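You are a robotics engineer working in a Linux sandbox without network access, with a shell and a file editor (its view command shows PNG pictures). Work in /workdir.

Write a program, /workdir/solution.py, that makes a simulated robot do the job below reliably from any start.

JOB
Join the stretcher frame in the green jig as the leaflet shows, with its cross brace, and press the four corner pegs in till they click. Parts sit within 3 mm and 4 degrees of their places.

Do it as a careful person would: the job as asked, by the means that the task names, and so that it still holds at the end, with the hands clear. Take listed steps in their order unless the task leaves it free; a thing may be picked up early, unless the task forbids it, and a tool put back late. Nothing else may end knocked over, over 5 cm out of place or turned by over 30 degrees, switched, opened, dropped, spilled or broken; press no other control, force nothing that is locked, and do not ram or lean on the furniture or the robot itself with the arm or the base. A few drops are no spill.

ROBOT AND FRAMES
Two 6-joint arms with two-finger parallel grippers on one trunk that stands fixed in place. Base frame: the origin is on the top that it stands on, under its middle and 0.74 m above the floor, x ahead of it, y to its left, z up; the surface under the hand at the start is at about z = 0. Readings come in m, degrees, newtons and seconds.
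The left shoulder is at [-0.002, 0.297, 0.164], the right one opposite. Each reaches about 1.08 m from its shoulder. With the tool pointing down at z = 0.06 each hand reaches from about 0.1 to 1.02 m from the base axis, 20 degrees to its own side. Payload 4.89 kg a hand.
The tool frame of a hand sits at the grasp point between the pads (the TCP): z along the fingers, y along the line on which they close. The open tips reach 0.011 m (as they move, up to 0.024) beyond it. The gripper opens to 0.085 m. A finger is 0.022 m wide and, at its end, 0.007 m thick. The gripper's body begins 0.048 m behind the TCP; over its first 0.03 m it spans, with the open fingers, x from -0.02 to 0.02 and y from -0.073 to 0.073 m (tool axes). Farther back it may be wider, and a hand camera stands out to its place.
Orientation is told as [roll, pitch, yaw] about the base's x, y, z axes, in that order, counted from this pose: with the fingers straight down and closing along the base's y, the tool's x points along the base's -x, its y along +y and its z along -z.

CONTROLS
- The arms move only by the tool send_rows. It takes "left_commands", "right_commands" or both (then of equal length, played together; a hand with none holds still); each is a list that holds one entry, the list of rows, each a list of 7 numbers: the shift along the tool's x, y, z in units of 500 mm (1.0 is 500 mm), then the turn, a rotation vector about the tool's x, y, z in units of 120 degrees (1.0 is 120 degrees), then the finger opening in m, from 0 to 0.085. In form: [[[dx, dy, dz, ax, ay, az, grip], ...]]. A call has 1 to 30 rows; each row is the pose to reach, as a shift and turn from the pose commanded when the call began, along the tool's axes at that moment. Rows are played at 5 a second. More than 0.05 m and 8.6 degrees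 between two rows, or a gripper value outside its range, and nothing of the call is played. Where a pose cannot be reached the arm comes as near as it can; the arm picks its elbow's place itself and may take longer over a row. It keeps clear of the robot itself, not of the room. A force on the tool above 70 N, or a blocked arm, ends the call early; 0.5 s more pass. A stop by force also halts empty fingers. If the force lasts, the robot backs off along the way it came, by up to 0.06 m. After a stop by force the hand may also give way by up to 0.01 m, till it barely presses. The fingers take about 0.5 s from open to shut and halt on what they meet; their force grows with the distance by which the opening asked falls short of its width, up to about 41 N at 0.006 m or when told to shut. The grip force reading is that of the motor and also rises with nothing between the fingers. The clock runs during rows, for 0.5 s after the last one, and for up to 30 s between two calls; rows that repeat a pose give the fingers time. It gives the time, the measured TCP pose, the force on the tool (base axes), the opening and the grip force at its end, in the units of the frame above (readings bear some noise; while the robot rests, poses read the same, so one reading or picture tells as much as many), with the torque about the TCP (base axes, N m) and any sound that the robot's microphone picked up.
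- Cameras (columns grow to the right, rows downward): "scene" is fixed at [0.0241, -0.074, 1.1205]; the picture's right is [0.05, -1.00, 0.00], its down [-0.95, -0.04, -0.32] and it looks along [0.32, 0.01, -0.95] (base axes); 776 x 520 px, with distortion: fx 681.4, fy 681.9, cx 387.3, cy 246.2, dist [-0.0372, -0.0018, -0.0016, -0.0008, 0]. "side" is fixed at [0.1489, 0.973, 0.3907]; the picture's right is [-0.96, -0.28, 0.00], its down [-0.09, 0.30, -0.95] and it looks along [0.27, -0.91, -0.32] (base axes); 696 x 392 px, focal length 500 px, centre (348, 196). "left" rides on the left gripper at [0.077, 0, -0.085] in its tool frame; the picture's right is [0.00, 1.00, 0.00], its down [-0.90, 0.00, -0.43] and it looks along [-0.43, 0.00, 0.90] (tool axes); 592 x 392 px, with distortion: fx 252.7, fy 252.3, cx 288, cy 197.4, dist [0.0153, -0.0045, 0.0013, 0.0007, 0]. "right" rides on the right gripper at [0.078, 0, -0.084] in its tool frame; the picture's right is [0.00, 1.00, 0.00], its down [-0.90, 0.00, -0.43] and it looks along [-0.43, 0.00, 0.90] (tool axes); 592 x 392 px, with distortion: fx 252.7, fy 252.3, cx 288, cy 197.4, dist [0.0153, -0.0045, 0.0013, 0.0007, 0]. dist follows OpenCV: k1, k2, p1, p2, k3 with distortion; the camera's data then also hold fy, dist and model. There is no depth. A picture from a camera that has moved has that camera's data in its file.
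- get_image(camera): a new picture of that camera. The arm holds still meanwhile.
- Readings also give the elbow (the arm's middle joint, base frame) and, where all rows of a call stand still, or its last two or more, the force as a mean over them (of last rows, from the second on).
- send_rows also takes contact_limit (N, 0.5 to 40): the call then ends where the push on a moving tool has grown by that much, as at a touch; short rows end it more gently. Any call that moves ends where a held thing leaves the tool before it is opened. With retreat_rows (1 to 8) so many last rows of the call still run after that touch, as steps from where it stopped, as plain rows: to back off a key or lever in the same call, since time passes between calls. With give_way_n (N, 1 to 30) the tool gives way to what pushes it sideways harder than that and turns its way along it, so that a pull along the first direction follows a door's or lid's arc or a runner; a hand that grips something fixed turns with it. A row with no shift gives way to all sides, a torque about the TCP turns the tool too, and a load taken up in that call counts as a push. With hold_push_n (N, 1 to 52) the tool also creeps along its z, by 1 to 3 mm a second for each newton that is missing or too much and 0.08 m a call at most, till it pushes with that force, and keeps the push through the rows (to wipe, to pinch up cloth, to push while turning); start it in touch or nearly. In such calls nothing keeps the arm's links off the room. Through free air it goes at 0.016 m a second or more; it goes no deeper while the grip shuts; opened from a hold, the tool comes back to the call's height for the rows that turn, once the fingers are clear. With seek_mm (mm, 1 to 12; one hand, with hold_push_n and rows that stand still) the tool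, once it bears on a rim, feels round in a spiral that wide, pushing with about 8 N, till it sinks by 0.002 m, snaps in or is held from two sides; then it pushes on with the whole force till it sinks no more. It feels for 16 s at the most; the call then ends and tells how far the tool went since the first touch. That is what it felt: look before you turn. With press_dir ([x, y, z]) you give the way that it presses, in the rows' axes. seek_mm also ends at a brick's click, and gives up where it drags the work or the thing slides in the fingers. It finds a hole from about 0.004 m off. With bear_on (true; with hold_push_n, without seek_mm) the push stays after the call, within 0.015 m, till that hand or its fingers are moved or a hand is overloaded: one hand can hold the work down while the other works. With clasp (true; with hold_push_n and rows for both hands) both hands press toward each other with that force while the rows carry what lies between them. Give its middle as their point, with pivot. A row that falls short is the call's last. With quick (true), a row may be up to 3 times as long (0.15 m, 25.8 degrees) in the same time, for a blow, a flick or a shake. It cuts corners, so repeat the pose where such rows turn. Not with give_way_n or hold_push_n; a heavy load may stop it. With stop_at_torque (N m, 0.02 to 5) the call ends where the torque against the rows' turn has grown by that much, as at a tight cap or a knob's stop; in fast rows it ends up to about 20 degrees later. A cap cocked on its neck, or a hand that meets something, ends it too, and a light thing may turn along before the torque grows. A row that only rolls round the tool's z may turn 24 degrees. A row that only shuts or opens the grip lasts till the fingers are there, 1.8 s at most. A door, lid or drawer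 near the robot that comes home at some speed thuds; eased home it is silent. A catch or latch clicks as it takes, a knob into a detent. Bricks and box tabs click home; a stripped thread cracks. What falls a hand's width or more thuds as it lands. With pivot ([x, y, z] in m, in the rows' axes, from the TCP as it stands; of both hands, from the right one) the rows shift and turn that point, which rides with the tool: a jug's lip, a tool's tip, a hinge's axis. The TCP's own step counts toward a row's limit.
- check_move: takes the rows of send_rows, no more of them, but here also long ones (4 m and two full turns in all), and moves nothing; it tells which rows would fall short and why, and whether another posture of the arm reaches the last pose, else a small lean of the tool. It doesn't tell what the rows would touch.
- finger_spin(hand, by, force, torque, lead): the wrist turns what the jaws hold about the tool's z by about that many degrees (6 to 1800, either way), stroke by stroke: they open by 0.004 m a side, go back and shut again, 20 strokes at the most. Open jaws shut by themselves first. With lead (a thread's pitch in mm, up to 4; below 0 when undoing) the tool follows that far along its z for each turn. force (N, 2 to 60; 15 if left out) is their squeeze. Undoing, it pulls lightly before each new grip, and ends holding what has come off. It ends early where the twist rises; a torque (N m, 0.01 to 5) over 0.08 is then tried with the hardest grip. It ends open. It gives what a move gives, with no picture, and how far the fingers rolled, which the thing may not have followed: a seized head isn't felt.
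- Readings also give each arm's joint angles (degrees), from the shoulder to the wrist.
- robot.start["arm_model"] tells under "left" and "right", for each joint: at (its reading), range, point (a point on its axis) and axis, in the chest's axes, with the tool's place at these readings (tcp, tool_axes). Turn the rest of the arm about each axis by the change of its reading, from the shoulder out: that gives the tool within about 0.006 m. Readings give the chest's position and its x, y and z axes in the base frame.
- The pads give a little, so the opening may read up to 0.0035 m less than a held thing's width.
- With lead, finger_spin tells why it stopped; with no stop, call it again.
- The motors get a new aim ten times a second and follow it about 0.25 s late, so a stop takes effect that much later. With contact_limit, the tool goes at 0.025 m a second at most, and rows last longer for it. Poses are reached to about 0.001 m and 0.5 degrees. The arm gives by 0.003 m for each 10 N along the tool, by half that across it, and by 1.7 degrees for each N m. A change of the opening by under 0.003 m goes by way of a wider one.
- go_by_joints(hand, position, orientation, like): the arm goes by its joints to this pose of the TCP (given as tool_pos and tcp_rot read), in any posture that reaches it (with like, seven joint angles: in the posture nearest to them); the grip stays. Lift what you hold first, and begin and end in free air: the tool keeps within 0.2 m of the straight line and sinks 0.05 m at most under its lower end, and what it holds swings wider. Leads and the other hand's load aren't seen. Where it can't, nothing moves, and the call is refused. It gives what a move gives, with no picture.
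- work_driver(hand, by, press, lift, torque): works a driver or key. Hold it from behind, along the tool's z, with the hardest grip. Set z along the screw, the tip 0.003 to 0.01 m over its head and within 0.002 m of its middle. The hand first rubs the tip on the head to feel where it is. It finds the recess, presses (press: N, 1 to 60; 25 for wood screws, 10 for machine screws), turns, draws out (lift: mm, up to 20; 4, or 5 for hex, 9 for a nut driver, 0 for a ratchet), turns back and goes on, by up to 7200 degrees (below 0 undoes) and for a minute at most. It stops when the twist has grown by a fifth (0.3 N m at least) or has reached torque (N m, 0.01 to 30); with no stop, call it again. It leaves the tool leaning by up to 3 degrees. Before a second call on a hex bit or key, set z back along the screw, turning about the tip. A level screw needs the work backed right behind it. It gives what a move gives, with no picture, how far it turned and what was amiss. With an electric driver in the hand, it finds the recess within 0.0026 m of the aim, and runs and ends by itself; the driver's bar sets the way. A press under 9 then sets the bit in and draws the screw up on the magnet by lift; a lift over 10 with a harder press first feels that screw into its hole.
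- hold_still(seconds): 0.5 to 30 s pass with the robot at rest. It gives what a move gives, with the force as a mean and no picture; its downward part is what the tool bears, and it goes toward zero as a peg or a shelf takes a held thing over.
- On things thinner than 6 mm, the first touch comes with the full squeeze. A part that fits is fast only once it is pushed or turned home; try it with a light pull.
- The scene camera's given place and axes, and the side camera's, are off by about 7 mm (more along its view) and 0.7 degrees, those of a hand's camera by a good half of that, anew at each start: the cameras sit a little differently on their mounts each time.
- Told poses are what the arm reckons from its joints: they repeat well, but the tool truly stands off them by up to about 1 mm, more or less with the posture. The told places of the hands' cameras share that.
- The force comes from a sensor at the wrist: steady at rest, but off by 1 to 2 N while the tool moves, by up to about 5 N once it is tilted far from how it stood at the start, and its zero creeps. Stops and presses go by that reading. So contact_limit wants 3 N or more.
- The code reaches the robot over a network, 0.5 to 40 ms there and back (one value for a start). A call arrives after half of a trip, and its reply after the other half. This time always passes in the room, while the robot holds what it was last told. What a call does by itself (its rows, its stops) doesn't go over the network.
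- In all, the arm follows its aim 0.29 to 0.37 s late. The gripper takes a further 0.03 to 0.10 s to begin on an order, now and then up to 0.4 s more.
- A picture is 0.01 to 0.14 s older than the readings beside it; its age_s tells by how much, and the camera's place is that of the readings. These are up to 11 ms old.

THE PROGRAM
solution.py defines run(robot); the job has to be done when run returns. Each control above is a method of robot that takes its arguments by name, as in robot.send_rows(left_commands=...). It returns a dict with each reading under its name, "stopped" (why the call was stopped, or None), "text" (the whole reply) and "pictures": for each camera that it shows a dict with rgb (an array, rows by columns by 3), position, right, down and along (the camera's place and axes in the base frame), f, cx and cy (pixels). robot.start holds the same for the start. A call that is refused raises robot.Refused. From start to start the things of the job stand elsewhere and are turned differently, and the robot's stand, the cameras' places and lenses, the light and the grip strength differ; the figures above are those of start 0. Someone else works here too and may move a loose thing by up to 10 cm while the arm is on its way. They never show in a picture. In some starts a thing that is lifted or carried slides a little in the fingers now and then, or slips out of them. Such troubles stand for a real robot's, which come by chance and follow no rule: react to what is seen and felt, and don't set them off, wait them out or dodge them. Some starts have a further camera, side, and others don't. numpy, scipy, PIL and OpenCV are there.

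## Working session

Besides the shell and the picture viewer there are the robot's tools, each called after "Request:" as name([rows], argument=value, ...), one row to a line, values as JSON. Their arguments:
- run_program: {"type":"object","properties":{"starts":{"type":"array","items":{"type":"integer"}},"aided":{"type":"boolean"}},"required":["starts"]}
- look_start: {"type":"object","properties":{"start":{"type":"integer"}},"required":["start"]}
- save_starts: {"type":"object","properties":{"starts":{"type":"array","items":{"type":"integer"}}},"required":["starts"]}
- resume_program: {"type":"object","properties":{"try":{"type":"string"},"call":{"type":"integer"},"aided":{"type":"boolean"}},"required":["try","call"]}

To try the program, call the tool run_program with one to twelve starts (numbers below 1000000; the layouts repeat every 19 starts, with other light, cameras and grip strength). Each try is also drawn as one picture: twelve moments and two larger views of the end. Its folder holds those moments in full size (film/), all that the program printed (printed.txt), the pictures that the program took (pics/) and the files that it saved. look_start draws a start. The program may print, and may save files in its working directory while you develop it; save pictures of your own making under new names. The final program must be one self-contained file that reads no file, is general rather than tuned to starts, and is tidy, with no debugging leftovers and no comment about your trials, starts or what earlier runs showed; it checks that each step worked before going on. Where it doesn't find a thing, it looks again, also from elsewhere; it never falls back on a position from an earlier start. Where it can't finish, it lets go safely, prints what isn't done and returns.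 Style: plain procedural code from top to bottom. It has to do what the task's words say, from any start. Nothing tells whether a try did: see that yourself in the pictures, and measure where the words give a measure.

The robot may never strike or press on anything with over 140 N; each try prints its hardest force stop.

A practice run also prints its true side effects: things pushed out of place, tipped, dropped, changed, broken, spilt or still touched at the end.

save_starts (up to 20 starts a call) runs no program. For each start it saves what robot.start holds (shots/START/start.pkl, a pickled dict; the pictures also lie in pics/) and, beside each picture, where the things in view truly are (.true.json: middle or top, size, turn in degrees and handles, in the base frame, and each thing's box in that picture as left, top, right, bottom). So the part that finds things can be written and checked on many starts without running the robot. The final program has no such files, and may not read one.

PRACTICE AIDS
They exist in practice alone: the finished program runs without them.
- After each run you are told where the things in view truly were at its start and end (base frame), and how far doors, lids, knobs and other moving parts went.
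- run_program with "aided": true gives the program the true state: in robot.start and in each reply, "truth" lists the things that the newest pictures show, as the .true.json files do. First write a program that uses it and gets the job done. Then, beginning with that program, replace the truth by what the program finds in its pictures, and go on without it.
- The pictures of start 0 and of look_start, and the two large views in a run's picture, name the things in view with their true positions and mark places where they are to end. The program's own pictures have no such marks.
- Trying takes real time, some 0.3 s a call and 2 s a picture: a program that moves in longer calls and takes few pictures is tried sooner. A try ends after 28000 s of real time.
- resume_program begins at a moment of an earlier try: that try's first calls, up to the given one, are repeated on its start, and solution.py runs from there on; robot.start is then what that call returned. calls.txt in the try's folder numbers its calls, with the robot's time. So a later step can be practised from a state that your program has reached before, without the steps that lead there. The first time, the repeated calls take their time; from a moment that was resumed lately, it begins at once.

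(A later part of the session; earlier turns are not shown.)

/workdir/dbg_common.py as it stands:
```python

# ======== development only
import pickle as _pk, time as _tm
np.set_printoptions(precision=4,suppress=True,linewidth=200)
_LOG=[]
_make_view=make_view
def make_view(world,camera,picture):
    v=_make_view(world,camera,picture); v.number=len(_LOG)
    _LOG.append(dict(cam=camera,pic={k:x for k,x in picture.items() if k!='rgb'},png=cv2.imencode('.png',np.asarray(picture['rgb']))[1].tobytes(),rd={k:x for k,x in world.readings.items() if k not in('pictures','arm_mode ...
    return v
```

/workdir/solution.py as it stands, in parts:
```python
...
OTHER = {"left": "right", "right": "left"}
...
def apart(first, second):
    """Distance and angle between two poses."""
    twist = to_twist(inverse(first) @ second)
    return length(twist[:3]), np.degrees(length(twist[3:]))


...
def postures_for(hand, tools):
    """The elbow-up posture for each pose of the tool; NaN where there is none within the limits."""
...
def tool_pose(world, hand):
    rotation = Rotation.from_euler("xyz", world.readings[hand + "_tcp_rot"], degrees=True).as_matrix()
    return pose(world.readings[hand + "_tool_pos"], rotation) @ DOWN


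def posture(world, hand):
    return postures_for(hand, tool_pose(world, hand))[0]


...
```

Request:
run_program(starts=[0,2,3,5,13,15])

```text
start 0: the program ran to its end; ended at 160 s after 63 calls; force stops 0; side effects: none; picture: runs/007_start0/film.png
truly, at the start (base frame, m): stretcher jig middle [0.359, 0.048, 0.028], turned -90.0 degrees; long stretcher bar middle [0.359, 0.25, 0.023], turned 0.0 degrees; short stretcher bar middle [0.337, -0.227, 0.023], turned -158.0 degrees; long stretcher bar middle [0.292, 0.309, 0.023], turned 178.0 degrees; short stretcher bar middle [0.451, -0.409, 0.009], turned 165.0 degrees; cross brace middle [0.428, 0.478, 0.011], turned -6.0 degrees; corner peg middle [0.536, -0.336, 0.014], turned -52.0 degrees; corner peg middle [0.174, -0.255, 0.014], turned -154.0 degrees; corner peg middle [0.171, -0.176, 0.014], turned -147.0 degrees; corner peg middle [0.306, -0.393, 0.014], turned -133.0 degrees; stretcher leaflet middle [0.632, 0.051, 0.133], turned -91.0 degrees; stretcher work board middle [0.359, 0.048, 0.016], turned -90.0 degrees
truly, at the end (base frame, m): stretcher jig middle [0.359, 0.048, 0.028], turned -90.0 degrees; long stretcher bar middle [0.359, 0.25, 0.023], turned 0.0 degrees; short stretcher bar middle [0.337, -0.227, 0.023], turned -158.0 degrees; long stretcher bar middle [0.292, 0.309, 0.023], turned 178.0 degrees; short stretcher bar middle [0.451, -0.409, 0.009], turned 165.0 degrees; cross brace middle [0.428, 0.478, 0.011], turned -6.0 degrees; corner peg middle [0.536, -0.336, 0.014], turned -52.0 degrees; corner peg middle [0.174, -0.255, 0.014], turned -154.0 degrees; corner peg middle [0.171, -0.176, 0.014], turned -147.0 degrees; corner peg middle [0.306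, -0.393, 0.014], turned -133.0 degrees; stretcher work board middle [0.359, 0.048, 0.016], turned -90.0 degrees
jig [0.3589 0.0483 0.034 ] 90.02446132685452 [np.float64(0.97), np.float64(0.94), np.float64(0.93), np.float64(0.93), np.float64(0.94), np.float64(0.88), np.float64(0.94), np.float64(0.87), np.float64(0.96)]
board [0.3589 0.0484 0.014 ] 0.025844748276139726 leaflet [0.5348 0.0529 0.0056] walls -0.5899999999999997 0.7300000000000008 t 81.4 cpu 4.228700969
look 0 -0.38 right [ 0.307  -0.5177  0.4183] [ -47.  -37.  112.   67.   77. -122.] 88.3
look 0 -0.38 left [ 0.0989 -0.3307  0.3839] [ 78.  24.  69. 109. 115. 116.] 98.9
look -0.2 -0.2 left [ 0.0056 -0.114   0.3477] [ 78.   5.  95. 107. 103.  63.] 102.5
look -0.2 -0.2 left [ 0.1884 -0.1465  0.3831] [53. 11. 85. 91. 76. 67.] 106.1
look 0.12 -0.38 right [ 0.6448 -0.2369  0.42  ] [  3.  11.  74.  72.  96. 154.] 118.0
look 0.12 -0.38 right [ 0.41   -0.2903  0.4566] [ -5. -12.  97.  85.  90.  25.] 125.0
look 0 0.38 left [0.4125 0.7194 0.3523] [-68.  16.  87.  54.  76.  35.] 133.3
look 0 0.38 left [0.5588 0.4059 0.417 ] [  -2.    4.   83.   66.  103. -119.] 149.0
look -0.2 0.15 left [-0.0658  0.2861  0.2966] [144. -32. 141.  80. 133. -74.] 155.7
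look -0.2 0.15 left [0.1276 0.1925 0.3836] [ 69. -39. 125.  88. 105. -97.] 160.3
cpu 7.299039984

start 2: the program ran to its end; ended at 149 s after 59 calls; force stops 0; side effects: none; picture: runs/007_start2/film.png
truly, at the start (base frame, m): stretcher jig middle [0.359, 0.048, 0.028], turned -90.0 degrees; long stretcher bar middle [0.359, 0.25, 0.023], turned 0.0 degrees; short stretcher bar middle [0.359, -0.154, 0.023], turned 0.0 degrees; long stretcher bar middle [0.359, 0.318, 0.023], turned 0.0 degrees; short stretcher bar middle [0.503, -0.326, 0.023], turned -84.0 degrees; cross brace middle [0.283, 0.414, 0.023], turned 157.0 degrees; corner peg middle [0.177, -0.015, 0.014], turned -9.0 degrees; corner peg middle [0.208, -0.116, 0.028], turned 153.0 degrees; corner peg middle [0.221, -0.388, 0.014], turned 173.0 degrees; corner peg middle [0.344, -0.364, 0.014], turned -36.0 degrees; stretcher leaflet middle [0.632, 0.062, 0.133], turned -89.0 degrees; stretcher work board middle [0.359, 0.048, 0.016], turned -90.0 degrees
truly, at the end (base frame, m): stretcher jig middle [0.359, 0.048, 0.028], turned -90.0 degrees; long stretcher bar middle [0.359, 0.25, 0.023], turned 0.0 degrees; short stretcher bar middle [0.359, -0.154, 0.023], turned 0.0 degrees; long stretcher bar middle [0.359, 0.318, 0.023], turned 0.0 degrees; short stretcher bar middle [0.503, -0.326, 0.023], turned -84.0 degrees; cross brace middle [0.283, 0.414, 0.023], turned 157.0 degrees; corner peg middle [0.177, -0.015, 0.014], turned -9.0 degrees; corner peg middle [0.208, -0.116, 0.028], turned 153.0 degrees; corner peg middle [0.221, -0.388, 0.014], turned 173.0 degrees; corner peg middle [0.344, -0.364, 0.014], turned -36.0 degrees; stretcher work board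 middle [0.359, 0.048, 0.016], turned -90.0 degrees
jig [0.3596 0.0477 0.034 ] 90.46347784826797 [np.float64(0.9), np.float64(0.92), np.float64(0.91), np.float64(0.91), np.float64(0.96), np.float64(0.72), np.float64(0.93), np.float64(0.95), np.float64(0.97)]
board [0.3597 0.0479 0.014 ] 0.4889177041086541 leaflet [0.5363 0.0623 0.0042] walls -0.5949999999999998 0.7300000000000008 t 65.0 cpu 4.584359285000001
look 0 -0.38 right [ 0.5926 -0.458   0.3772] [ -11.   13.   77.   61.   89. -120.] 72.0
look 0 -0.38 right [ 0.3089 -0.3903  0.4564] [-10. -28. 107.  79.  90. -55.] 77.0
look -0.2 -0.2 left [ 0.0341 -0.1548  0.2845] [ 76.  12.  97. 113. 105.  76.] 95.5
look -0.2 -0.2 right [0.0202 0.1405 0.3228] [ 79.  18.  76.  59. 107. 121.] 106.3
look 0.12 -0.38 right [ 0.6168 -0.1923  0.4211] [  8.   9.  77.  74.  99. 144.] 110.6
look 0.12 -0.38 right [ 0.5204 -0.3244  0.4619] [ -1.  11.  73.  70.  94. -16.] 121.9
look 0 0.38 left [0.425  0.6742 0.3855] [-59.  14.  85.  55.  79.  12.] 129.1
look 0 0.38 left [0.6194 0.4332 0.3798] [-21.  12.  76.  60.  92. 118.] 134.1
look -0.2 0.15 left [-0.095   0.3399  0.3595] [109. -56. 128.  79. 119.  77.] 141.5
look -0.2 0.15 right [0.1763 0.3188 0.2875] [65. 54. 30. 55. 88. 61.] 149.0
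cpu 9.111579098

start 3: the program crashed; ended at 115 s after 42 calls; force stops 0; side effects: none; picture: runs/007_start3/film.png
truly, at the start (base frame, m): stretcher jig middle [0.359, 0.098, 0.028], turned -90.0 degrees; long stretcher bar middle [0.35, 0.524, 0.009], turned 176.0 degrees; short stretcher bar middle [0.392, -0.157, 0.023], turned 8.0 degrees; long stretcher bar middle [0.359, 0.368, 0.023], turned 0.0 degrees; short stretcher bar middle [0.194, -0.319, 0.009], turned -15.0 degrees; cross brace middle [0.283, 0.455, 0.023], turned -169.0 degrees; corner peg middle [0.545, -0.241, 0.014], turned 42.0 degrees; corner peg middle [0.459, -0.079, 0.028], turned -155.0 degrees; corner peg middle [0.342, -0.347, 0.008], turned -60.0 degrees; corner peg middle [0.436, -0.24, 0.028], turned -108.0 degrees
truly, at the end (base frame, m): stretcher jig middle [0.359, 0.098, 0.028], turned -90.0 degrees; long stretcher bar middle [0.35, 0.524, 0.009], turned 176.0 degrees; short stretcher bar middle [0.392, -0.157, 0.023], turned 8.0 degrees; long stretcher bar middle [0.359, 0.368, 0.023], turned 0.0 degrees; short stretcher bar middle [0.194, -0.319, 0.009], turned -15.0 degrees; cross brace middle [0.283, 0.455, 0.023], turned -169.0 degrees; corner peg middle [0.545, -0.241, 0.014], turned 42.0 degrees; corner peg middle [0.459, -0.079, 0.028], turned -155.0 degrees; corner peg middle [0.342, -0.347, 0.008], turned -60.0 degrees; corner peg middle [0.436, -0.24, 0.028], turned -108.0 degrees; stretcher leaflet middle [0.634, 0.133, 0.133], turned -90.0 degrees; stretcher work board middle [0.359, 0.098, 0.016], turned -90.0 degrees
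jig [0.3588 0.098  0.034 ] 89.96072060426513 [np.float64(0.96), np.float64(0.94), np.float64(0.96), np.float64(0.96), np.float64(0.96), np.float64(0.93), np.float64(0.84), np.float64(0.89), np.float64(0.96)]
board [0.3588 0.1065 0.014 ] -0.03238642235053627 leaflet [0.5373 0.1321 0.0045] walls -0.5499999999999997 0.7300000000000008 t 73.0 cpu 4.520268911
look 0 -0.38 right [ 0.583  -0.4041  0.3823] [  -7.   11.   78.   60.   86. -116.] 79.7
look 0 -0.38 right [ 0.3016 -0.2136  0.4567] [  4. -24. 105.  80.  90.  49.] 91.0
look -0.2 -0.2 left [-0.0957 -0.1878  0.263 ] [ 93.  29.  72.  78. 122.  92.] 105.3
cpu 5.672381156
Traceback (most recent call last):
  File "solution.py", line 885, in run
    views.append(look_at(world,P,0.3,[v for v in views if v.camera!='scene']))
                 ~~~~~~~^^^^^^^^^^^^^^^^^^^^^^^^^^^^^^^^^^^^^^^^^^^^^^^^^^^^^
  File "solution.py", line 814, in look_at
    travel(world, hand, tool)
    ~~~~~~^^^^^^^^^^^^^^^^^^^
  File "solution.py", line 537, in travel
    return follow_route(world, hand, route)
  File "solution.py", line 515, in follow_route
    raise Setback("the %s arm did not get through: %s" % (hand, world.readings["stopped"]))
<run_path>.Setback: the right arm did not get through: None

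start 5: the program crashed; ended at 112 s after 39 calls; force stops 0; side effects: none; picture: runs/007_start5/film.png
truly, at the start (base frame, m): stretcher jig middle [0.293, 0.002, 0.028], turned 179.0 degrees; long stretcher bar middle [0.359, 0.25, 0.023], turned 0.0 degrees; short stretcher bar middle [0.359, -0.154, 0.023], turned 0.0 degrees; long stretcher bar middle [0.256, 0.322, 0.023], turned -176.0 degrees; short stretcher bar middle [0.491, -0.382, 0.009], turned -176.0 degrees; cross brace middle [0.401, 0.457, 0.021], turned -52.0 degrees; corner peg middle [0.229, -0.403, 0.014], turned 83.0 degrees; corner peg middle [0.198, -0.148, 0.014], turned 76.0 degrees; corner peg middle [0.139, -0.309, 0.008], turned 27.0 degrees; corner peg middle [0.512, -0.31, 0.028], turned -42.0 degrees; stretcher leaflet middle [0.631, 0.029, 0.133], turned -90.0 degrees; stretcher work board middle [0.359, 0.048, 0.016], turned -90.0 degrees
truly, at the end (base frame, m): stretcher jig middle [0.293, 0.002, 0.028], turned 179.0 degrees; long stretcher bar middle [0.359, 0.25, 0.023], turned 0.0 degrees; short stretcher bar middle [0.359, -0.154, 0.023], turned 0.0 degrees; long stretcher bar middle [0.256, 0.322, 0.023], turned -176.0 degrees; short stretcher bar middle [0.491, -0.382, 0.009], turned -176.0 degrees; cross brace middle [0.401, 0.457, 0.021], turned -52.0 degrees; corner peg middle [0.229, -0.403, 0.014], turned 83.0 degrees; corner peg middle [0.198, -0.148, 0.014], turned 76.0 degrees; corner peg middle [0.139, -0.309, 0.008], turned 27.0 degrees; corner peg middle [0.512, -0.31, 0.028], turned -42.0 degrees
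jig [0.2931 0.002  0.034 ] 178.82878469171015 [np.float64(0.96), np.float64(0.94), np.float64(0.96), np.float64(0.97), np.float64(0.96), np.float64(0.96), np.float64(0.97), np.float64(0.92), np.float64(0.99)]
board [0.3592 0.0479 0.014 ] -0.1136154396448018 leaflet [0.5347 0.0295 0.0057] walls -0.5999999999999998 0.7350000000000008 t 70.4 cpu 4.127751824
look 0 -0.38 right [ 0.6217 -0.3343  0.3784] [-12.  12.  77.  60.  88. 126.] 80.5
look 0 -0.38 right [ 0.3001 -0.3895  0.4571] [-10. -29. 107.  78.  90. -55.] 92.8
cpu 6.505404002
Traceback (most recent call last):
  File "solution.py", line 885, in run
    views.append(look_at(world,P,0.3,[v for v in views if v.camera!='scene']))
                 ~~~~~~~^^^^^^^^^^^^^^^^^^^^^^^^^^^^^^^^^^^^^^^^^^^^^^^^^^^^^
  File "solution.py", line 814, in look_at
    travel(world, hand, tool)
    ~~~~~~^^^^^^^^^^^^^^^^^^^
  File "solution.py", line 537, in travel
    return follow_route(world, hand, route)
  File "solution.py", line 515, in follow_route
    raise Setback("the %s arm did not get through: %s" % (hand, world.readings["stopped"]))
<run_path>.Setback: the left arm did not get through: None

start 13: the program ran to its end; ended at 184 s after 69 calls; force stops 0; side effects: none; picture: runs/007_start13/film.png
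truly, at the start (base frame, m): stretcher jig middle [0.309, 0.098, 0.028], turned -90.0 degrees; long stretcher bar middle [0.309, 0.3, 0.023], turned 0.0 degrees; short stretcher bar middle [0.478, -0.3, 0.02], turned 123.0 degrees; long stretcher bar middle [0.309, 0.368, 0.023], turned 0.0 degrees; short stretcher bar middle [0.309, -0.172, 0.023], turned 0.0 degrees; cross brace middle [0.297, 0.517, 0.018], turned 19.0 degrees; corner peg middle [0.278, -0.356, 0.014], turned 9.0 degrees; corner peg middle [0.093, -0.194, 0.008], turned -84.0 degrees; corner peg middle [0.122, -0.275, 0.014], turned -128.0 degrees; corner peg middle [0.141, -0.145, 0.014], turned -87.0 degrees; stretcher leaflet middle [0.577, 0.098, 0.133], turned -90.0 degrees; stretcher work board middle [0.309, 0.098, 0.016], turned -90.0 degrees
truly, at the end (base frame, m): stretcher jig middle [0.309, 0.098, 0.028], turned -90.0 degrees; long stretcher bar middle [0.309, 0.3, 0.023], turned 0.0 degrees; short stretcher bar middle [0.478, -0.3, 0.02], turned 123.0 degrees; long stretcher bar middle [0.309, 0.368, 0.023], turned 0.0 degrees; short stretcher bar middle [0.309, -0.172, 0.023], turned 0.0 degrees; cross brace middle [0.297, 0.517, 0.018], turned 19.0 degrees; corner peg middle [0.278, -0.356, 0.014], turned 9.0 degrees; corner peg middle [0.093, -0.194, 0.008], turned -84.0 degrees; corner peg middle [0.122, -0.275, 0.014], turned -128.0 degrees; corner peg middle [0.141, -0.145, 0.014], turned -87.0 degrees; stretcher work board middle [0.309, 0.098, 0.016], turned -90.0 degrees
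jig [0.3092 0.0983 0.034 ] 89.91010244278107 [np.float64(0.95), np.float64(0.94), np.float64(0.86), np.float64(0.95), np.float64(0.96), np.float64(0.96), np.float64(0.84), np.float64(0.95), np.float64(0.98)]
board [0.3094 0.0979 0.014 ] -0.09206992666364458 leaflet [0.4803 0.0977 0.0058] walls -0.5549999999999997 0.6850000000000007 t 71.7 cpu 4.5919617210000006
look 0 -0.38 left [ 0.1947 -0.3953  0.3472] [ 69.  49.  29.  72. 104. 115.] 85.0
look 0 -0.38 left [ 0.5115 -0.2599  0.4153] [ 40.  37.  44.  71.  67. 158.] 89.9
look -0.2 -0.2 left [-0.1462 -0.195   0.2651] [ 98.  33.  66.  73. 120.  97.] 99.2
look -0.2 -0.2 left [ 0.0433 -0.1183  0.3781] [69.  3. 95. 98. 90. 84.] 102.6
look 0.12 -0.38 right [ 0.6128 -0.0956  0.3806] [  25.   21.   67.   63.  107. -155.] 114.8
look 0.12 -0.38 left [ 0.2975 -0.2067  0.4395] [  64.   10.   93.  129.  106. -150.] 138.2
look 0 0.38 left [0.3738 0.7241 0.3843] [-65.  15.  84.  54.  83.   7.] 154.3
look 0 0.38 left [0.5721 0.4751 0.3799] [ -13.    4.   86.   65.  104. -148.] 162.7
look -0.2 0.15 left [-0.0779  0.3547  0.3149] [113. -46. 133.  82. 119.  43.] 169.9
look -0.2 0.15 right [0.1706 0.2824 0.3751] [  74.   22.   72.   93.   90. -136.] 184.2
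cpu 8.084768978

start 15: the program crashed; ended at 112 s after 43 calls; force stops 0; side effects: none; picture: runs/007_start15/film.png
truly, at the start (base frame, m): stretcher jig middle [0.324, 0.11, 0.028], turned 88.0 degrees; long stretcher bar middle [0.309, 0.3, 0.023], turned 0.0 degrees; short stretcher bar middle [0.309, -0.104, 0.023], turned 0.0 degrees; long stretcher bar middle [0.386, 0.353, 0.023], turned -3.0 degrees; short stretcher bar middle [0.303, -0.205, 0.023], turned -8.0 degrees; cross brace middle [0.249, 0.551, 0.009], turned -168.0 degrees; corner peg middle [0.136, -0.196, 0.014], turned 89.0 degrees; corner peg middle [0.232, -0.35, 0.014], turned -71.0 degrees; corner peg middle [0.351, -0.311, 0.014], turned -149.0 degrees; corner peg middle [0.166, -0.023, 0.028], turned 71.0 degrees; stretcher leaflet middle [0.577, 0.098, 0.133], turned -90.0 degrees; stretcher work board middle [0.309, 0.098, 0.016], turned -90.0 degrees
truly, at the end (base frame, m): stretcher jig middle [0.324, 0.11, 0.028], turned 88.0 degrees; long stretcher bar middle [0.309, 0.3, 0.023], turned 0.0 degrees; short stretcher bar middle [0.309, -0.104, 0.023], turned 0.0 degrees; long stretcher bar middle [0.386, 0.353, 0.023], turned -3.0 degrees; short stretcher bar middle [0.303, -0.205, 0.023], turned -8.0 degrees; cross brace middle [0.249, 0.551, 0.009], turned -168.0 degrees; corner peg middle [0.136, -0.196, 0.014], turned 89.0 degrees; corner peg middle [0.232, -0.35, 0.014], turned -71.0 degrees; corner peg middle [0.351, -0.311, 0.014], turned -149.0 degrees; corner peg middle [0.166, -0.023, 0.028], turned 71.0 degrees
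jig [0.324 0.11  0.034] 88.24248920144245 [np.float64(0.97), np.float64(0.94), np.float64(0.85), np.float64(0.87), np.float64(0.96), np.float64(0.94), np.float64(0.93), np.float64(0.95), np.float64(0.95)]
board [0.3091 0.115  0.014 ] -0.20022812349257113 leaflet [0.4802 0.0974 0.0055] walls -0.5499999999999997 0.6850000000000007 t 75.0 cpu 4.573215568999999
look 0 -0.38 left [ 0.2254 -0.4038  0.3456] [ 68.  52.  22.  64. 102. 129.] 90.3
look 0 -0.38 left [ 0.3657 -0.2051  0.4556] [ 59.  33.  43.  76.  90. -76.] 104.4
look -0.2 -0.2 left [-0.1439 -0.1534  0.3797] [ 97.  26.  61.  68. 113.  73.] 110.8
cpu 5.8894924159999995
Traceback (most recent call last):
  File "solution.py", line 885, in run
    views.append(look_at(world,P,0.3,[v for v in views if v.camera!='scene']))
                 ~~~~~~~^^^^^^^^^^^^^^^^^^^^^^^^^^^^^^^^^^^^^^^^^^^^^^^^^^^^^
  File "solution.py", line 814, in look_at
    travel(world, hand, tool)
    ~~~~~~^^^^^^^^^^^^^^^^^^^
  File "solution.py", line 534, in travel
    go_to_posture(world, other, aside)
    ~~~~~~~~~~~~~^^^^^^^^^^^^^^^^^^^^^
  File "solution.py", line 522, in go_to_posture
    follow_route(world, hand, route)
    ~~~~~~~~~~~~^^^^^^^^^^^^^^^^^^^^
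  File "solution.py", line 515, in follow_route
    raise Setback("the %s arm did not get through: %s" % (hand, world.readings["stopped"]))
<run_path>.Setback: the left arm did not get through: None
```

```bash
cd /workdir; for s in 3 5 15; do tail -n 3 runs/007_start$s/calls.txt | cut -c1-900; done; ls runs/007_start3; python3 - <<'E'
from lib import *
import pickle
for s in (3,5,15):
    L=pickle.load(open(f'runs/007_start{s}/log.pkl','rb'))[0]
    r=L[-1]['rd']; print(r['left_joint angles'],r['right_joint angles'])
E
```

```text
40 109.8 s send_rows
41 111.8 s send_rows
42 115.1 s send_rows
37 106.7 s send_rows
38 111.0 s send_rows
39 112.5 s send_rows
41 110.8 s send_rows
42 110.8 s get_image
43 112.3 s send_rows
calls.txt
film
film.png
log.pkl
pics
printed.txt
solution.py
[93.3, 28.8, 0.0, 72.3, 78.3, 121.8, 92.0] [70.4, -0.5, 0.0, 31.0, 30.7, 90.3, 0.4]
[-7.6, -12.1, 0.0, 103.9, 92.2, 90.2, 0.1] [-10.1, -29.2, 0.0, 107.5, 78.1, 90.1, -55.1]
[96.5, 25.6, 0.0, 60.9, 67.8, 112.6, 73.2] [69.7, -0.1, 0.0, 30.0, 30.1, 89.9, -0.3]
```

```bash
cd /workdir; cat >> dbg_common.py <<'E'
_play=play
def play(world,hand,tools,**options):
    a=tool_pose(world,hand); r=_play(world,hand,tools,**options)
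    d=apart(tool_pose(world,hand),tools[-1])
    if (r and not options) or (not r and (d[0]>0.002 or d[1]>1)):
        print('PLAY',hand,len(tools),'short by',np.round(d,4),'joints',world.readings[hand+'_joint angles'],'other',posture(world,OTHER[hand]).round(),'\n  ',world.readings['text'][:500].replace('\n',' | '))
        print('   path',postures_for(hand,np.array([a]+list(tools)))[::3].round().tolist())
    return r
E
cat src/p*.py dbg_common.py explore1.py > solution.py
```

```text
(no output)
```

Request:
run_program(starts=[3,5,15])

```text
start 3: the program ran to its end; ended at 160 s after 62 calls; force stops 0; side effects: none; picture: runs/008_start3/film.png
truly, at the start (base frame, m): stretcher jig middle [0.359, 0.098, 0.028], turned -90.0 degrees; long stretcher bar middle [0.35, 0.524, 0.009], turned 176.0 degrees; short stretcher bar middle [0.392, -0.157, 0.023], turned 8.0 degrees; long stretcher bar middle [0.359, 0.368, 0.023], turned 0.0 degrees; short stretcher bar middle [0.194, -0.319, 0.009], turned -15.0 degrees; cross brace middle [0.283, 0.455, 0.023], turned -169.0 degrees; corner peg middle [0.545, -0.241, 0.014], turned 42.0 degrees; corner peg middle [0.459, -0.079, 0.028], turned -155.0 degrees; corner peg middle [0.342, -0.347, 0.008], turned -60.0 degrees; corner peg middle [0.436, -0.24, 0.028], turned -108.0 degrees
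truly, at the end (base frame, m): stretcher jig middle [0.359, 0.098, 0.028], turned -90.0 degrees; long stretcher bar middle [0.35, 0.524, 0.009], turned 176.0 degrees; short stretcher bar middle [0.392, -0.157, 0.023], turned 8.0 degrees; long stretcher bar middle [0.359, 0.368, 0.023], turned 0.0 degrees; short stretcher bar middle [0.194, -0.319, 0.009], turned -15.0 degrees; cross brace middle [0.283, 0.455, 0.023], turned -169.0 degrees; corner peg middle [0.545, -0.241, 0.014], turned 42.0 degrees; corner peg middle [0.459, -0.079, 0.028], turned -155.0 degrees; corner peg middle [0.436, -0.24, 0.028], turned -108.0 degrees; stretcher work board middle [0.359, 0.098, 0.016], turned -90.0 degrees
  54.  80.  10.] 133.7
look 0 0.38 left [0.4657 0.3706 0.4388] [  2.   4.  88.  69. 110. -38.] 140.7
PLAY left 28 short by [0.003 0.245] joints [70.1, -0.6, 0.0, 30.9, 30.4, 90.1, 0.2] other [ -9. -32. 115.  97.  84. 157.] 
   t: 148.2 | left_tool_pos: [0.0343, 0.0988, 0.6858] | left_tcp_rot: [0.1, -0.2, -69.9] | left_ft_force: [-0.1, 0.0, -0.4] | left_mean force: [-0.38, 0.62, 0.09] | left_moment: [0.01, 0.0, 0.0] | left_finger_gap: 0.0853 | left_grip_force: 0.2 | left_joint angles: [70.1, -0.6, 0.0, 30.9, 30.4, 90.1, 0.2] | left_elbow: [0.0519, 0.4219, 0.589] | right_tool_pos: [0.3967, -0.3107, 0.3613] | right_tcp_rot: [0.1, 15.0, -165.0] | right_ft_force: [-1.5, -0.5, -0.9] | right_mean force: [-1.5, -0.5, -0.84] | right_moment: [0.07, -0.26,
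   path [[2.0, 4.0, 88.0, 69.0, 110.0, -38.0], [10.0, 4.0, 82.0, 65.0, 108.0, -34.0], [17.0, 3.0, 76.0, 61.0, 106.0, -30.0], [24.0, 3.0, 70.0, 56.0, 103.0, -26.0], [31.0, 2.0, 63.0, 52.0, 101.0, -22.0], [39.0, 2.0, 57.0, 48.0, 99.0, -18.0], [46.0, 1.0, 51.0, 44.0, 97.0, -14.0], [53.0, 1.0, 45.0, 40.0, 95.0, -10.0], [60.0, 1.0, 38.0, 36.0, 93.0, -5.0], [68.0, 0.0, 32.0, 31.0, 91.0, -1.0]]
PLAY right 36 short by [0.0031 0.3544] joints [80.7, 28.8, 0.0, 63.4, 90.4, 105.0, 96.1] other [70. -1. 31. 30. 90.  0.] 
   t: 157.0 | left_tool_pos: [0.0342, 0.0988, 0.6858] | left_tcp_rot: [0.1, -0.2, -69.9] | left_ft_force: [-0.4, -0.3, 0.1] | left_mean force: [-0.31, -0.06, 0.33] | left_moment: [0.04, -0.05, -0.01] | left_finger_gap: 0.0853 | left_grip_force: 0.0 | left_joint angles: [70.1, -0.6, 0.0, 30.9, 30.4, 90.1, 0.2] | left_elbow: [0.0519, 0.4219, 0.589] | right_tool_pos: [0.1013, 0.2716, 0.284] | right_tcp_rot: [-0.3, -15.1, -15.1] | right_ft_force: [-3.0, 0.5, -0.5] | right_mean force: [-2.74, 0.42, -0.45] | right_moment: [-0.05, -
   path [[-9.0, -32.0, 115.0, 97.0, 84.0, 157.0], [-1.0, -27.0, 111.0, 96.0, 86.0, 152.0], [6.0, -22.0, 107.0, 96.0, 88.0, 147.0], [14.0, -17.0, 102.0, 95.0, 89.0, 142.0], [21.0, -12.0, 98.0, 95.0, 91.0, 137.0], [29.0, -7.0, 94.0, 94.0, 93.0, 132.0], [36.0, -2.0, 90.0, 94.0, 95.0, 127.0], [44.0, 3.0, 85.0, 93.0, 96.0, 121.0], [51.0, 8.0, 81.0, 93.0, 98.0, 116.0], [58.0, 13.0, 77.0, 92.0, 100.0, 111.0], [66.0, 18.0, 72.0, 92.0, 101.0, 106.0], [73.0, 23.0, 68.0, 91.0, 103.0, 101.0], [81.0, 28.0, 64.0, 91.0, 105.0, 96.0]]
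look -0.2 0.15 right [0.0068 0.2929 0.3461] [ 81.  29.  63.  90. 105.  96.] 157.0
look -0.2 0.15 right [0.1845 0.2552 0.3825] [61. 35. 52. 77. 79. 46.] 159.7
cpu 7.545751518

start 5: the program ran to its end; ended at 167 s after 63 calls; force stops 0; side effects: none; picture: runs/008_start5/film.png
truly, at the start (base frame, m): stretcher jig middle [0.293, 0.002, 0.028], turned 179.0 degrees; long stretcher bar middle [0.359, 0.25, 0.023], turned 0.0 degrees; short stretcher bar middle [0.359, -0.154, 0.023], turned 0.0 degrees; long stretcher bar middle [0.256, 0.322, 0.023], turned -176.0 degrees; short stretcher bar middle [0.491, -0.382, 0.009], turned -176.0 degrees; cross brace middle [0.401, 0.457, 0.021], turned -52.0 degrees; corner peg middle [0.229, -0.403, 0.014], turned 83.0 degrees; corner peg middle [0.198, -0.148, 0.014], turned 76.0 degrees; corner peg middle [0.139, -0.309, 0.008], turned 27.0 degrees; corner peg middle [0.512, -0.31, 0.028], turned -42.0 degrees; stretcher leaflet middle [0.631, 0.029, 0.133], turned -90.0 degrees; stretcher work board middle [0.359, 0.048, 0.016], turned -90.0 degrees
truly, at the end (base frame, m): stretcher jig middle [0.293, 0.002, 0.028], turned 179.0 degrees; long stretcher bar middle [0.359, 0.25, 0.023], turned 0.0 degrees; short stretcher bar middle [0.359, -0.154, 0.023], turned 0.0 degrees; long stretcher bar middle [0.256, 0.322, 0.023], turned -176.0 degrees; short stretcher bar middle [0.491, -0.382, 0.009], turned -176.0 degrees; cross brace middle [0.401, 0.457, 0.021], turned -52.0 degrees; corner peg middle [0.229, -0.403, 0.014], turned 83.0 degrees; corner peg middle [0.198, -0.148, 0.014], turned 76.0 degrees; corner peg middle [0.139, -0.309, 0.008], turned 27.0 degrees; corner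 peg middle [0.512, -0.31, 0.028], turned -42.0 degrees; stretcher work board middle [0.359, 0.048, 0.016], turned -90.0 degrees
5] other [-10. -30. 108.  78.  90. -55.] 
   t: 101.5 | left_tool_pos: [0.0349, 0.0989, 0.6873] | left_tcp_rot: [-0.1, -0.5, -70.2] | left_ft_force: [-0.1, 0.5, -0.3] | left_mean force: [-0.67, 0.58, -0.08] | left_moment: [-0.08, 0.01, -0.02] | left_finger_gap: 0.0851 | left_grip_force: 0.1 | left_joint angles: [69.8, -0.7, 0.0, 30.7, 30.4, 89.9, -0.5] | left_elbow: [0.0521, 0.4218, 0.589] | right_tool_pos: [0.3534, -0.336, 0.3722] | right_tcp_rot: [0.0, 0.0, 45.1] | right_ft_force: [0.2, 0.0, 0.2] | right_mean force: [0.18, -0.07, 0.13] | right_moment: [0.0, 0.03, 0
   path [[-8.0, -12.0, 104.0, 92.0, 90.0, 0.0], [2.0, -11.0, 95.0, 84.0, 90.0, 0.0], [9.0, -9.0, 88.0, 78.0, 90.0, 0.0], [16.0, -8.0, 81.0, 73.0, 90.0, 0.0], [24.0, -7.0, 74.0, 67.0, 90.0, 0.0], [31.0, -6.0, 67.0, 61.0, 90.0, 0.0], [41.0, -5.0, 58.0, 53.0, 90.0, 0.0], [55.0, -2.0, 44.0, 42.0, 90.0, 0.0], [70.0, 0.0, 30.0, 30.0, 90.0, -0.0]]
PLAY left 17 short by [0.0024 0.3145] joints [76.2, 11.7, 0.0, 97.2, 112.3, 104.6, 75.6] other [-10. -30. 108.  78.  90. -55.] 
   t: 106.4 | left_tool_pos: [0.1252, -0.1515, 0.2261] | left_tcp_rot: [0.3, -15.0, -0.2] | left_ft_force: [-0.2, -0.2, -0.7] | left_mean force: [-0.23, -0.19, -0.9] | left_moment: [-0.02, -0.05, 0.02] | left_finger_gap: 0.0851 | left_grip_force: 0.0 | left_joint angles: [76.2, 11.7, 0.0, 97.2, 112.3, 104.6, 75.6] | left_elbow: [0.074, 0.3352, 0.5799] | right_tool_pos: [0.3533, -0.3361, 0.3722] | right_tcp_rot: [0.0, 0.0, 45.1] | right_ft_force: [-0.1, 0.1, -0.2] | right_mean force: [-0.13, -0.12, 0.26] | right_moment: [0.0, 
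   path [[70.0, -1.0, 31.0, 30.0, 90.0, -0.0], [71.0, 2.0, 43.0, 45.0, 93.0, 13.0], [72.0, 4.0, 55.0, 60.0, 95.0, 27.0], [73.0, 6.0, 67.0, 75.0, 98.0, 41.0], [74.0, 8.0, 79.0, 90.0, 101.0, 55.0], [76.0, 11.0, 91.0, 105.0, 103.0, 69.0]]
look -0.2 -0.2 left [ 0.0282 -0.1498  0.2835] [ 76.  12.  97. 112. 105.  76.] 106.4
look -0.2 -0.2 left [ 0.0732 -0.3038  0.2575] [ 75.  43.  48.  66. 103.  97.] 113.2
look 0.12 -0.38 left [ 0.4998 -0.1292  0.4156] [34. 38. 44. 83. 65.  5.] 117.0
look 0.12 -0.38 left [ 0.6604 -0.1458  0.3809] [  31.   35.   51.   88.   61. -145.] 127.6
look 0 0.38 left [0.456  0.5964 0.4208] [ -41.  -14.   97.   69.   85. -161.] 134.3
look 0 0.38 left [0.4981 0.291  0.4214] [ -4. -11.  96.  75. 101. 131.] 144.8
look -0.2 0.15 left [-0.0941  0.3426  0.3565] [108. -56. 128.  78. 119.  77.] 156.4
look -0.2 0.15 left [0.1314 0.207  0.3828] [  57.  -55.  132.   88.  100. -139.] 167.1
cpu 8.591658546

start 15: the program crashed; ended at 102 s after 38 calls; force stops 0; side effects: none; picture: runs/008_start15/film.png
truly, at the start (base frame, m): stretcher jig middle [0.324, 0.11, 0.028], turned 88.0 degrees; long stretcher bar middle [0.309, 0.3, 0.023], turned 0.0 degrees; short stretcher bar middle [0.309, -0.104, 0.023], turned 0.0 degrees; long stretcher bar middle [0.386, 0.353, 0.023], turned -3.0 degrees; short stretcher bar middle [0.303, -0.205, 0.023], turned -8.0 degrees; cross brace middle [0.249, 0.551, 0.009], turned -168.0 degrees; corner peg middle [0.136, -0.196, 0.014], turned 89.0 degrees; corner peg middle [0.232, -0.35, 0.014], turned -71.0 degrees; corner peg middle [0.351, -0.311, 0.014], turned -149.0 degrees; corner peg middle [0.166, -0.023, 0.028], turned 71.0 degrees; stretcher leaflet middle [0.577, 0.098, 0.133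], turned -90.0 degrees; stretcher work board middle [0.309, 0.098, 0.016], turned -90.0 degrees
truly, at the end (base frame, m): stretcher jig middle [0.324, 0.11, 0.028], turned 88.0 degrees; long stretcher bar middle [0.309, 0.3, 0.023], turned 0.0 degrees; short stretcher bar middle [0.309, -0.104, 0.023], turned 0.0 degrees; long stretcher bar middle [0.386, 0.353, 0.023], turned -3.0 degrees; short stretcher bar middle [0.303, -0.205, 0.023], turned -8.0 degrees; cross brace middle [0.249, 0.551, 0.009], turned -168.0 degrees; corner peg middle [0.136, -0.196, 0.014], turned 89.0 degrees; corner peg middle [0.232, -0.35, 0.014], turned -71.0 degrees; corner peg middle [0.351, -0.311, 0.014], turned -149.0 degrees; corner peg middle [0.166, -0.023, 0.028], turned 71.0 degrees
jig [0.3239 0.1101 0.034 ] 88.4330554068473 [np.float64(0.97), np.float64(0.93), np.float64(0.85), np.float64(0.87), np.float64(0.96), np.float64(0.94), np.float64(0.92), np.float64(0.95), np.float64(0.95)]
board [0.309  0.1152 0.014 ] 0.0305046727687214 leaflet [0.4802 0.0981 0.0053] walls -0.5499999999999997 0.6850000000000007 t 75.2 cpu 4.588882482
look 0 -0.38 left [ 0.231  -0.4037  0.3485] [ 68.  52.  21.  64. 102. 129.] 90.3
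look 0 -0.38 left [ 0.514  -0.2416  0.4147] [ 39.  35.  46.  71.  67. 157.] 94.6
PLAY left 35 short by [ 0.0841 32.1502] joints [84.9, 25.4, 0.0, 59.4, 68.1, 103.0, 91.8] other [70. -1. 32. 31. 90.  0.] 
   t: 101.7 | left_tool_pos: [0.0347, -0.1853, 0.3291] | left_tcp_rot: [16.7, -13.0, 3.1] | left_ft_force: [0.6, -0.6, -0.7] | left_moment: [0.15, 0.07, 0.06] | left_finger_gap: 0.0853 | left_grip_force: 0.1 | left_joint angles: [84.9, 25.4, 0.0, 59.4, 68.1, 103.0, 91.8] | left_elbow: [0.0691, 0.2379, 0.5481] | left hand out of reach, approached as far as the arm can: row 10 (row 10: the arm would meet the other arm; short by 0.005 m and 2.0 degrees) | right_tool_pos: [0.0357, -0.0973, 0.6849] | right_tcp_rot: [0.1, -0.
   path [[39.0, 35.0, 46.0, 71.0, 67.0, 157.0], [44.0, 33.0, 48.0, 70.0, 71.0, 150.0], [49.0, 31.0, 50.0, 70.0, 75.0, 143.0], [55.0, 30.0, 52.0, 69.0, 79.0, 136.0], [60.0, 28.0, 53.0, 69.0, 83.0, 129.0], [65.0, 26.0, 55.0, 68.0, 86.0, 122.0], [70.0, 25.0, 57.0, 67.0, 90.0, 115.0], [74.0, 25.0, 58.0, 67.0, 94.0, 107.0], [79.0, 25.0, 58.0, 67.0, 98.0, 100.0], [84.0, 25.0, 59.0, 68.0, 102.0, 93.0], [89.0, 26.0, 59.0, 68.0, 106.0, 86.0], [93.0, 26.0, 60.0, 68.0, 110.0, 78.0]]
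cpu 5.459108795
Traceback (most recent call last):
  File "solution.py", line 893, in run
    views.append(look_at(world,P,0.3,[v for v in views if v.camera!='scene']))
                 ~~~~~~~^^^^^^^^^^^^^^^^^^^^^^^^^^^^^^^^^^^^^^^^^^^^^^^^^^^^^
  File "solution.py", line 814, in look_at
    travel(world, hand, tool)
    ~~~~~~^^^^^^^^^^^^^^^^^^^
  File "solution.py", line 537, in travel
    return follow_route(world, hand, route)
  File "solution.py", line 515, in follow_route
    raise Setback("the %s arm did not get through: %s" % (hand, world.readings["stopped"]))
<run_path>.Setback: the left arm did not get through: None
```

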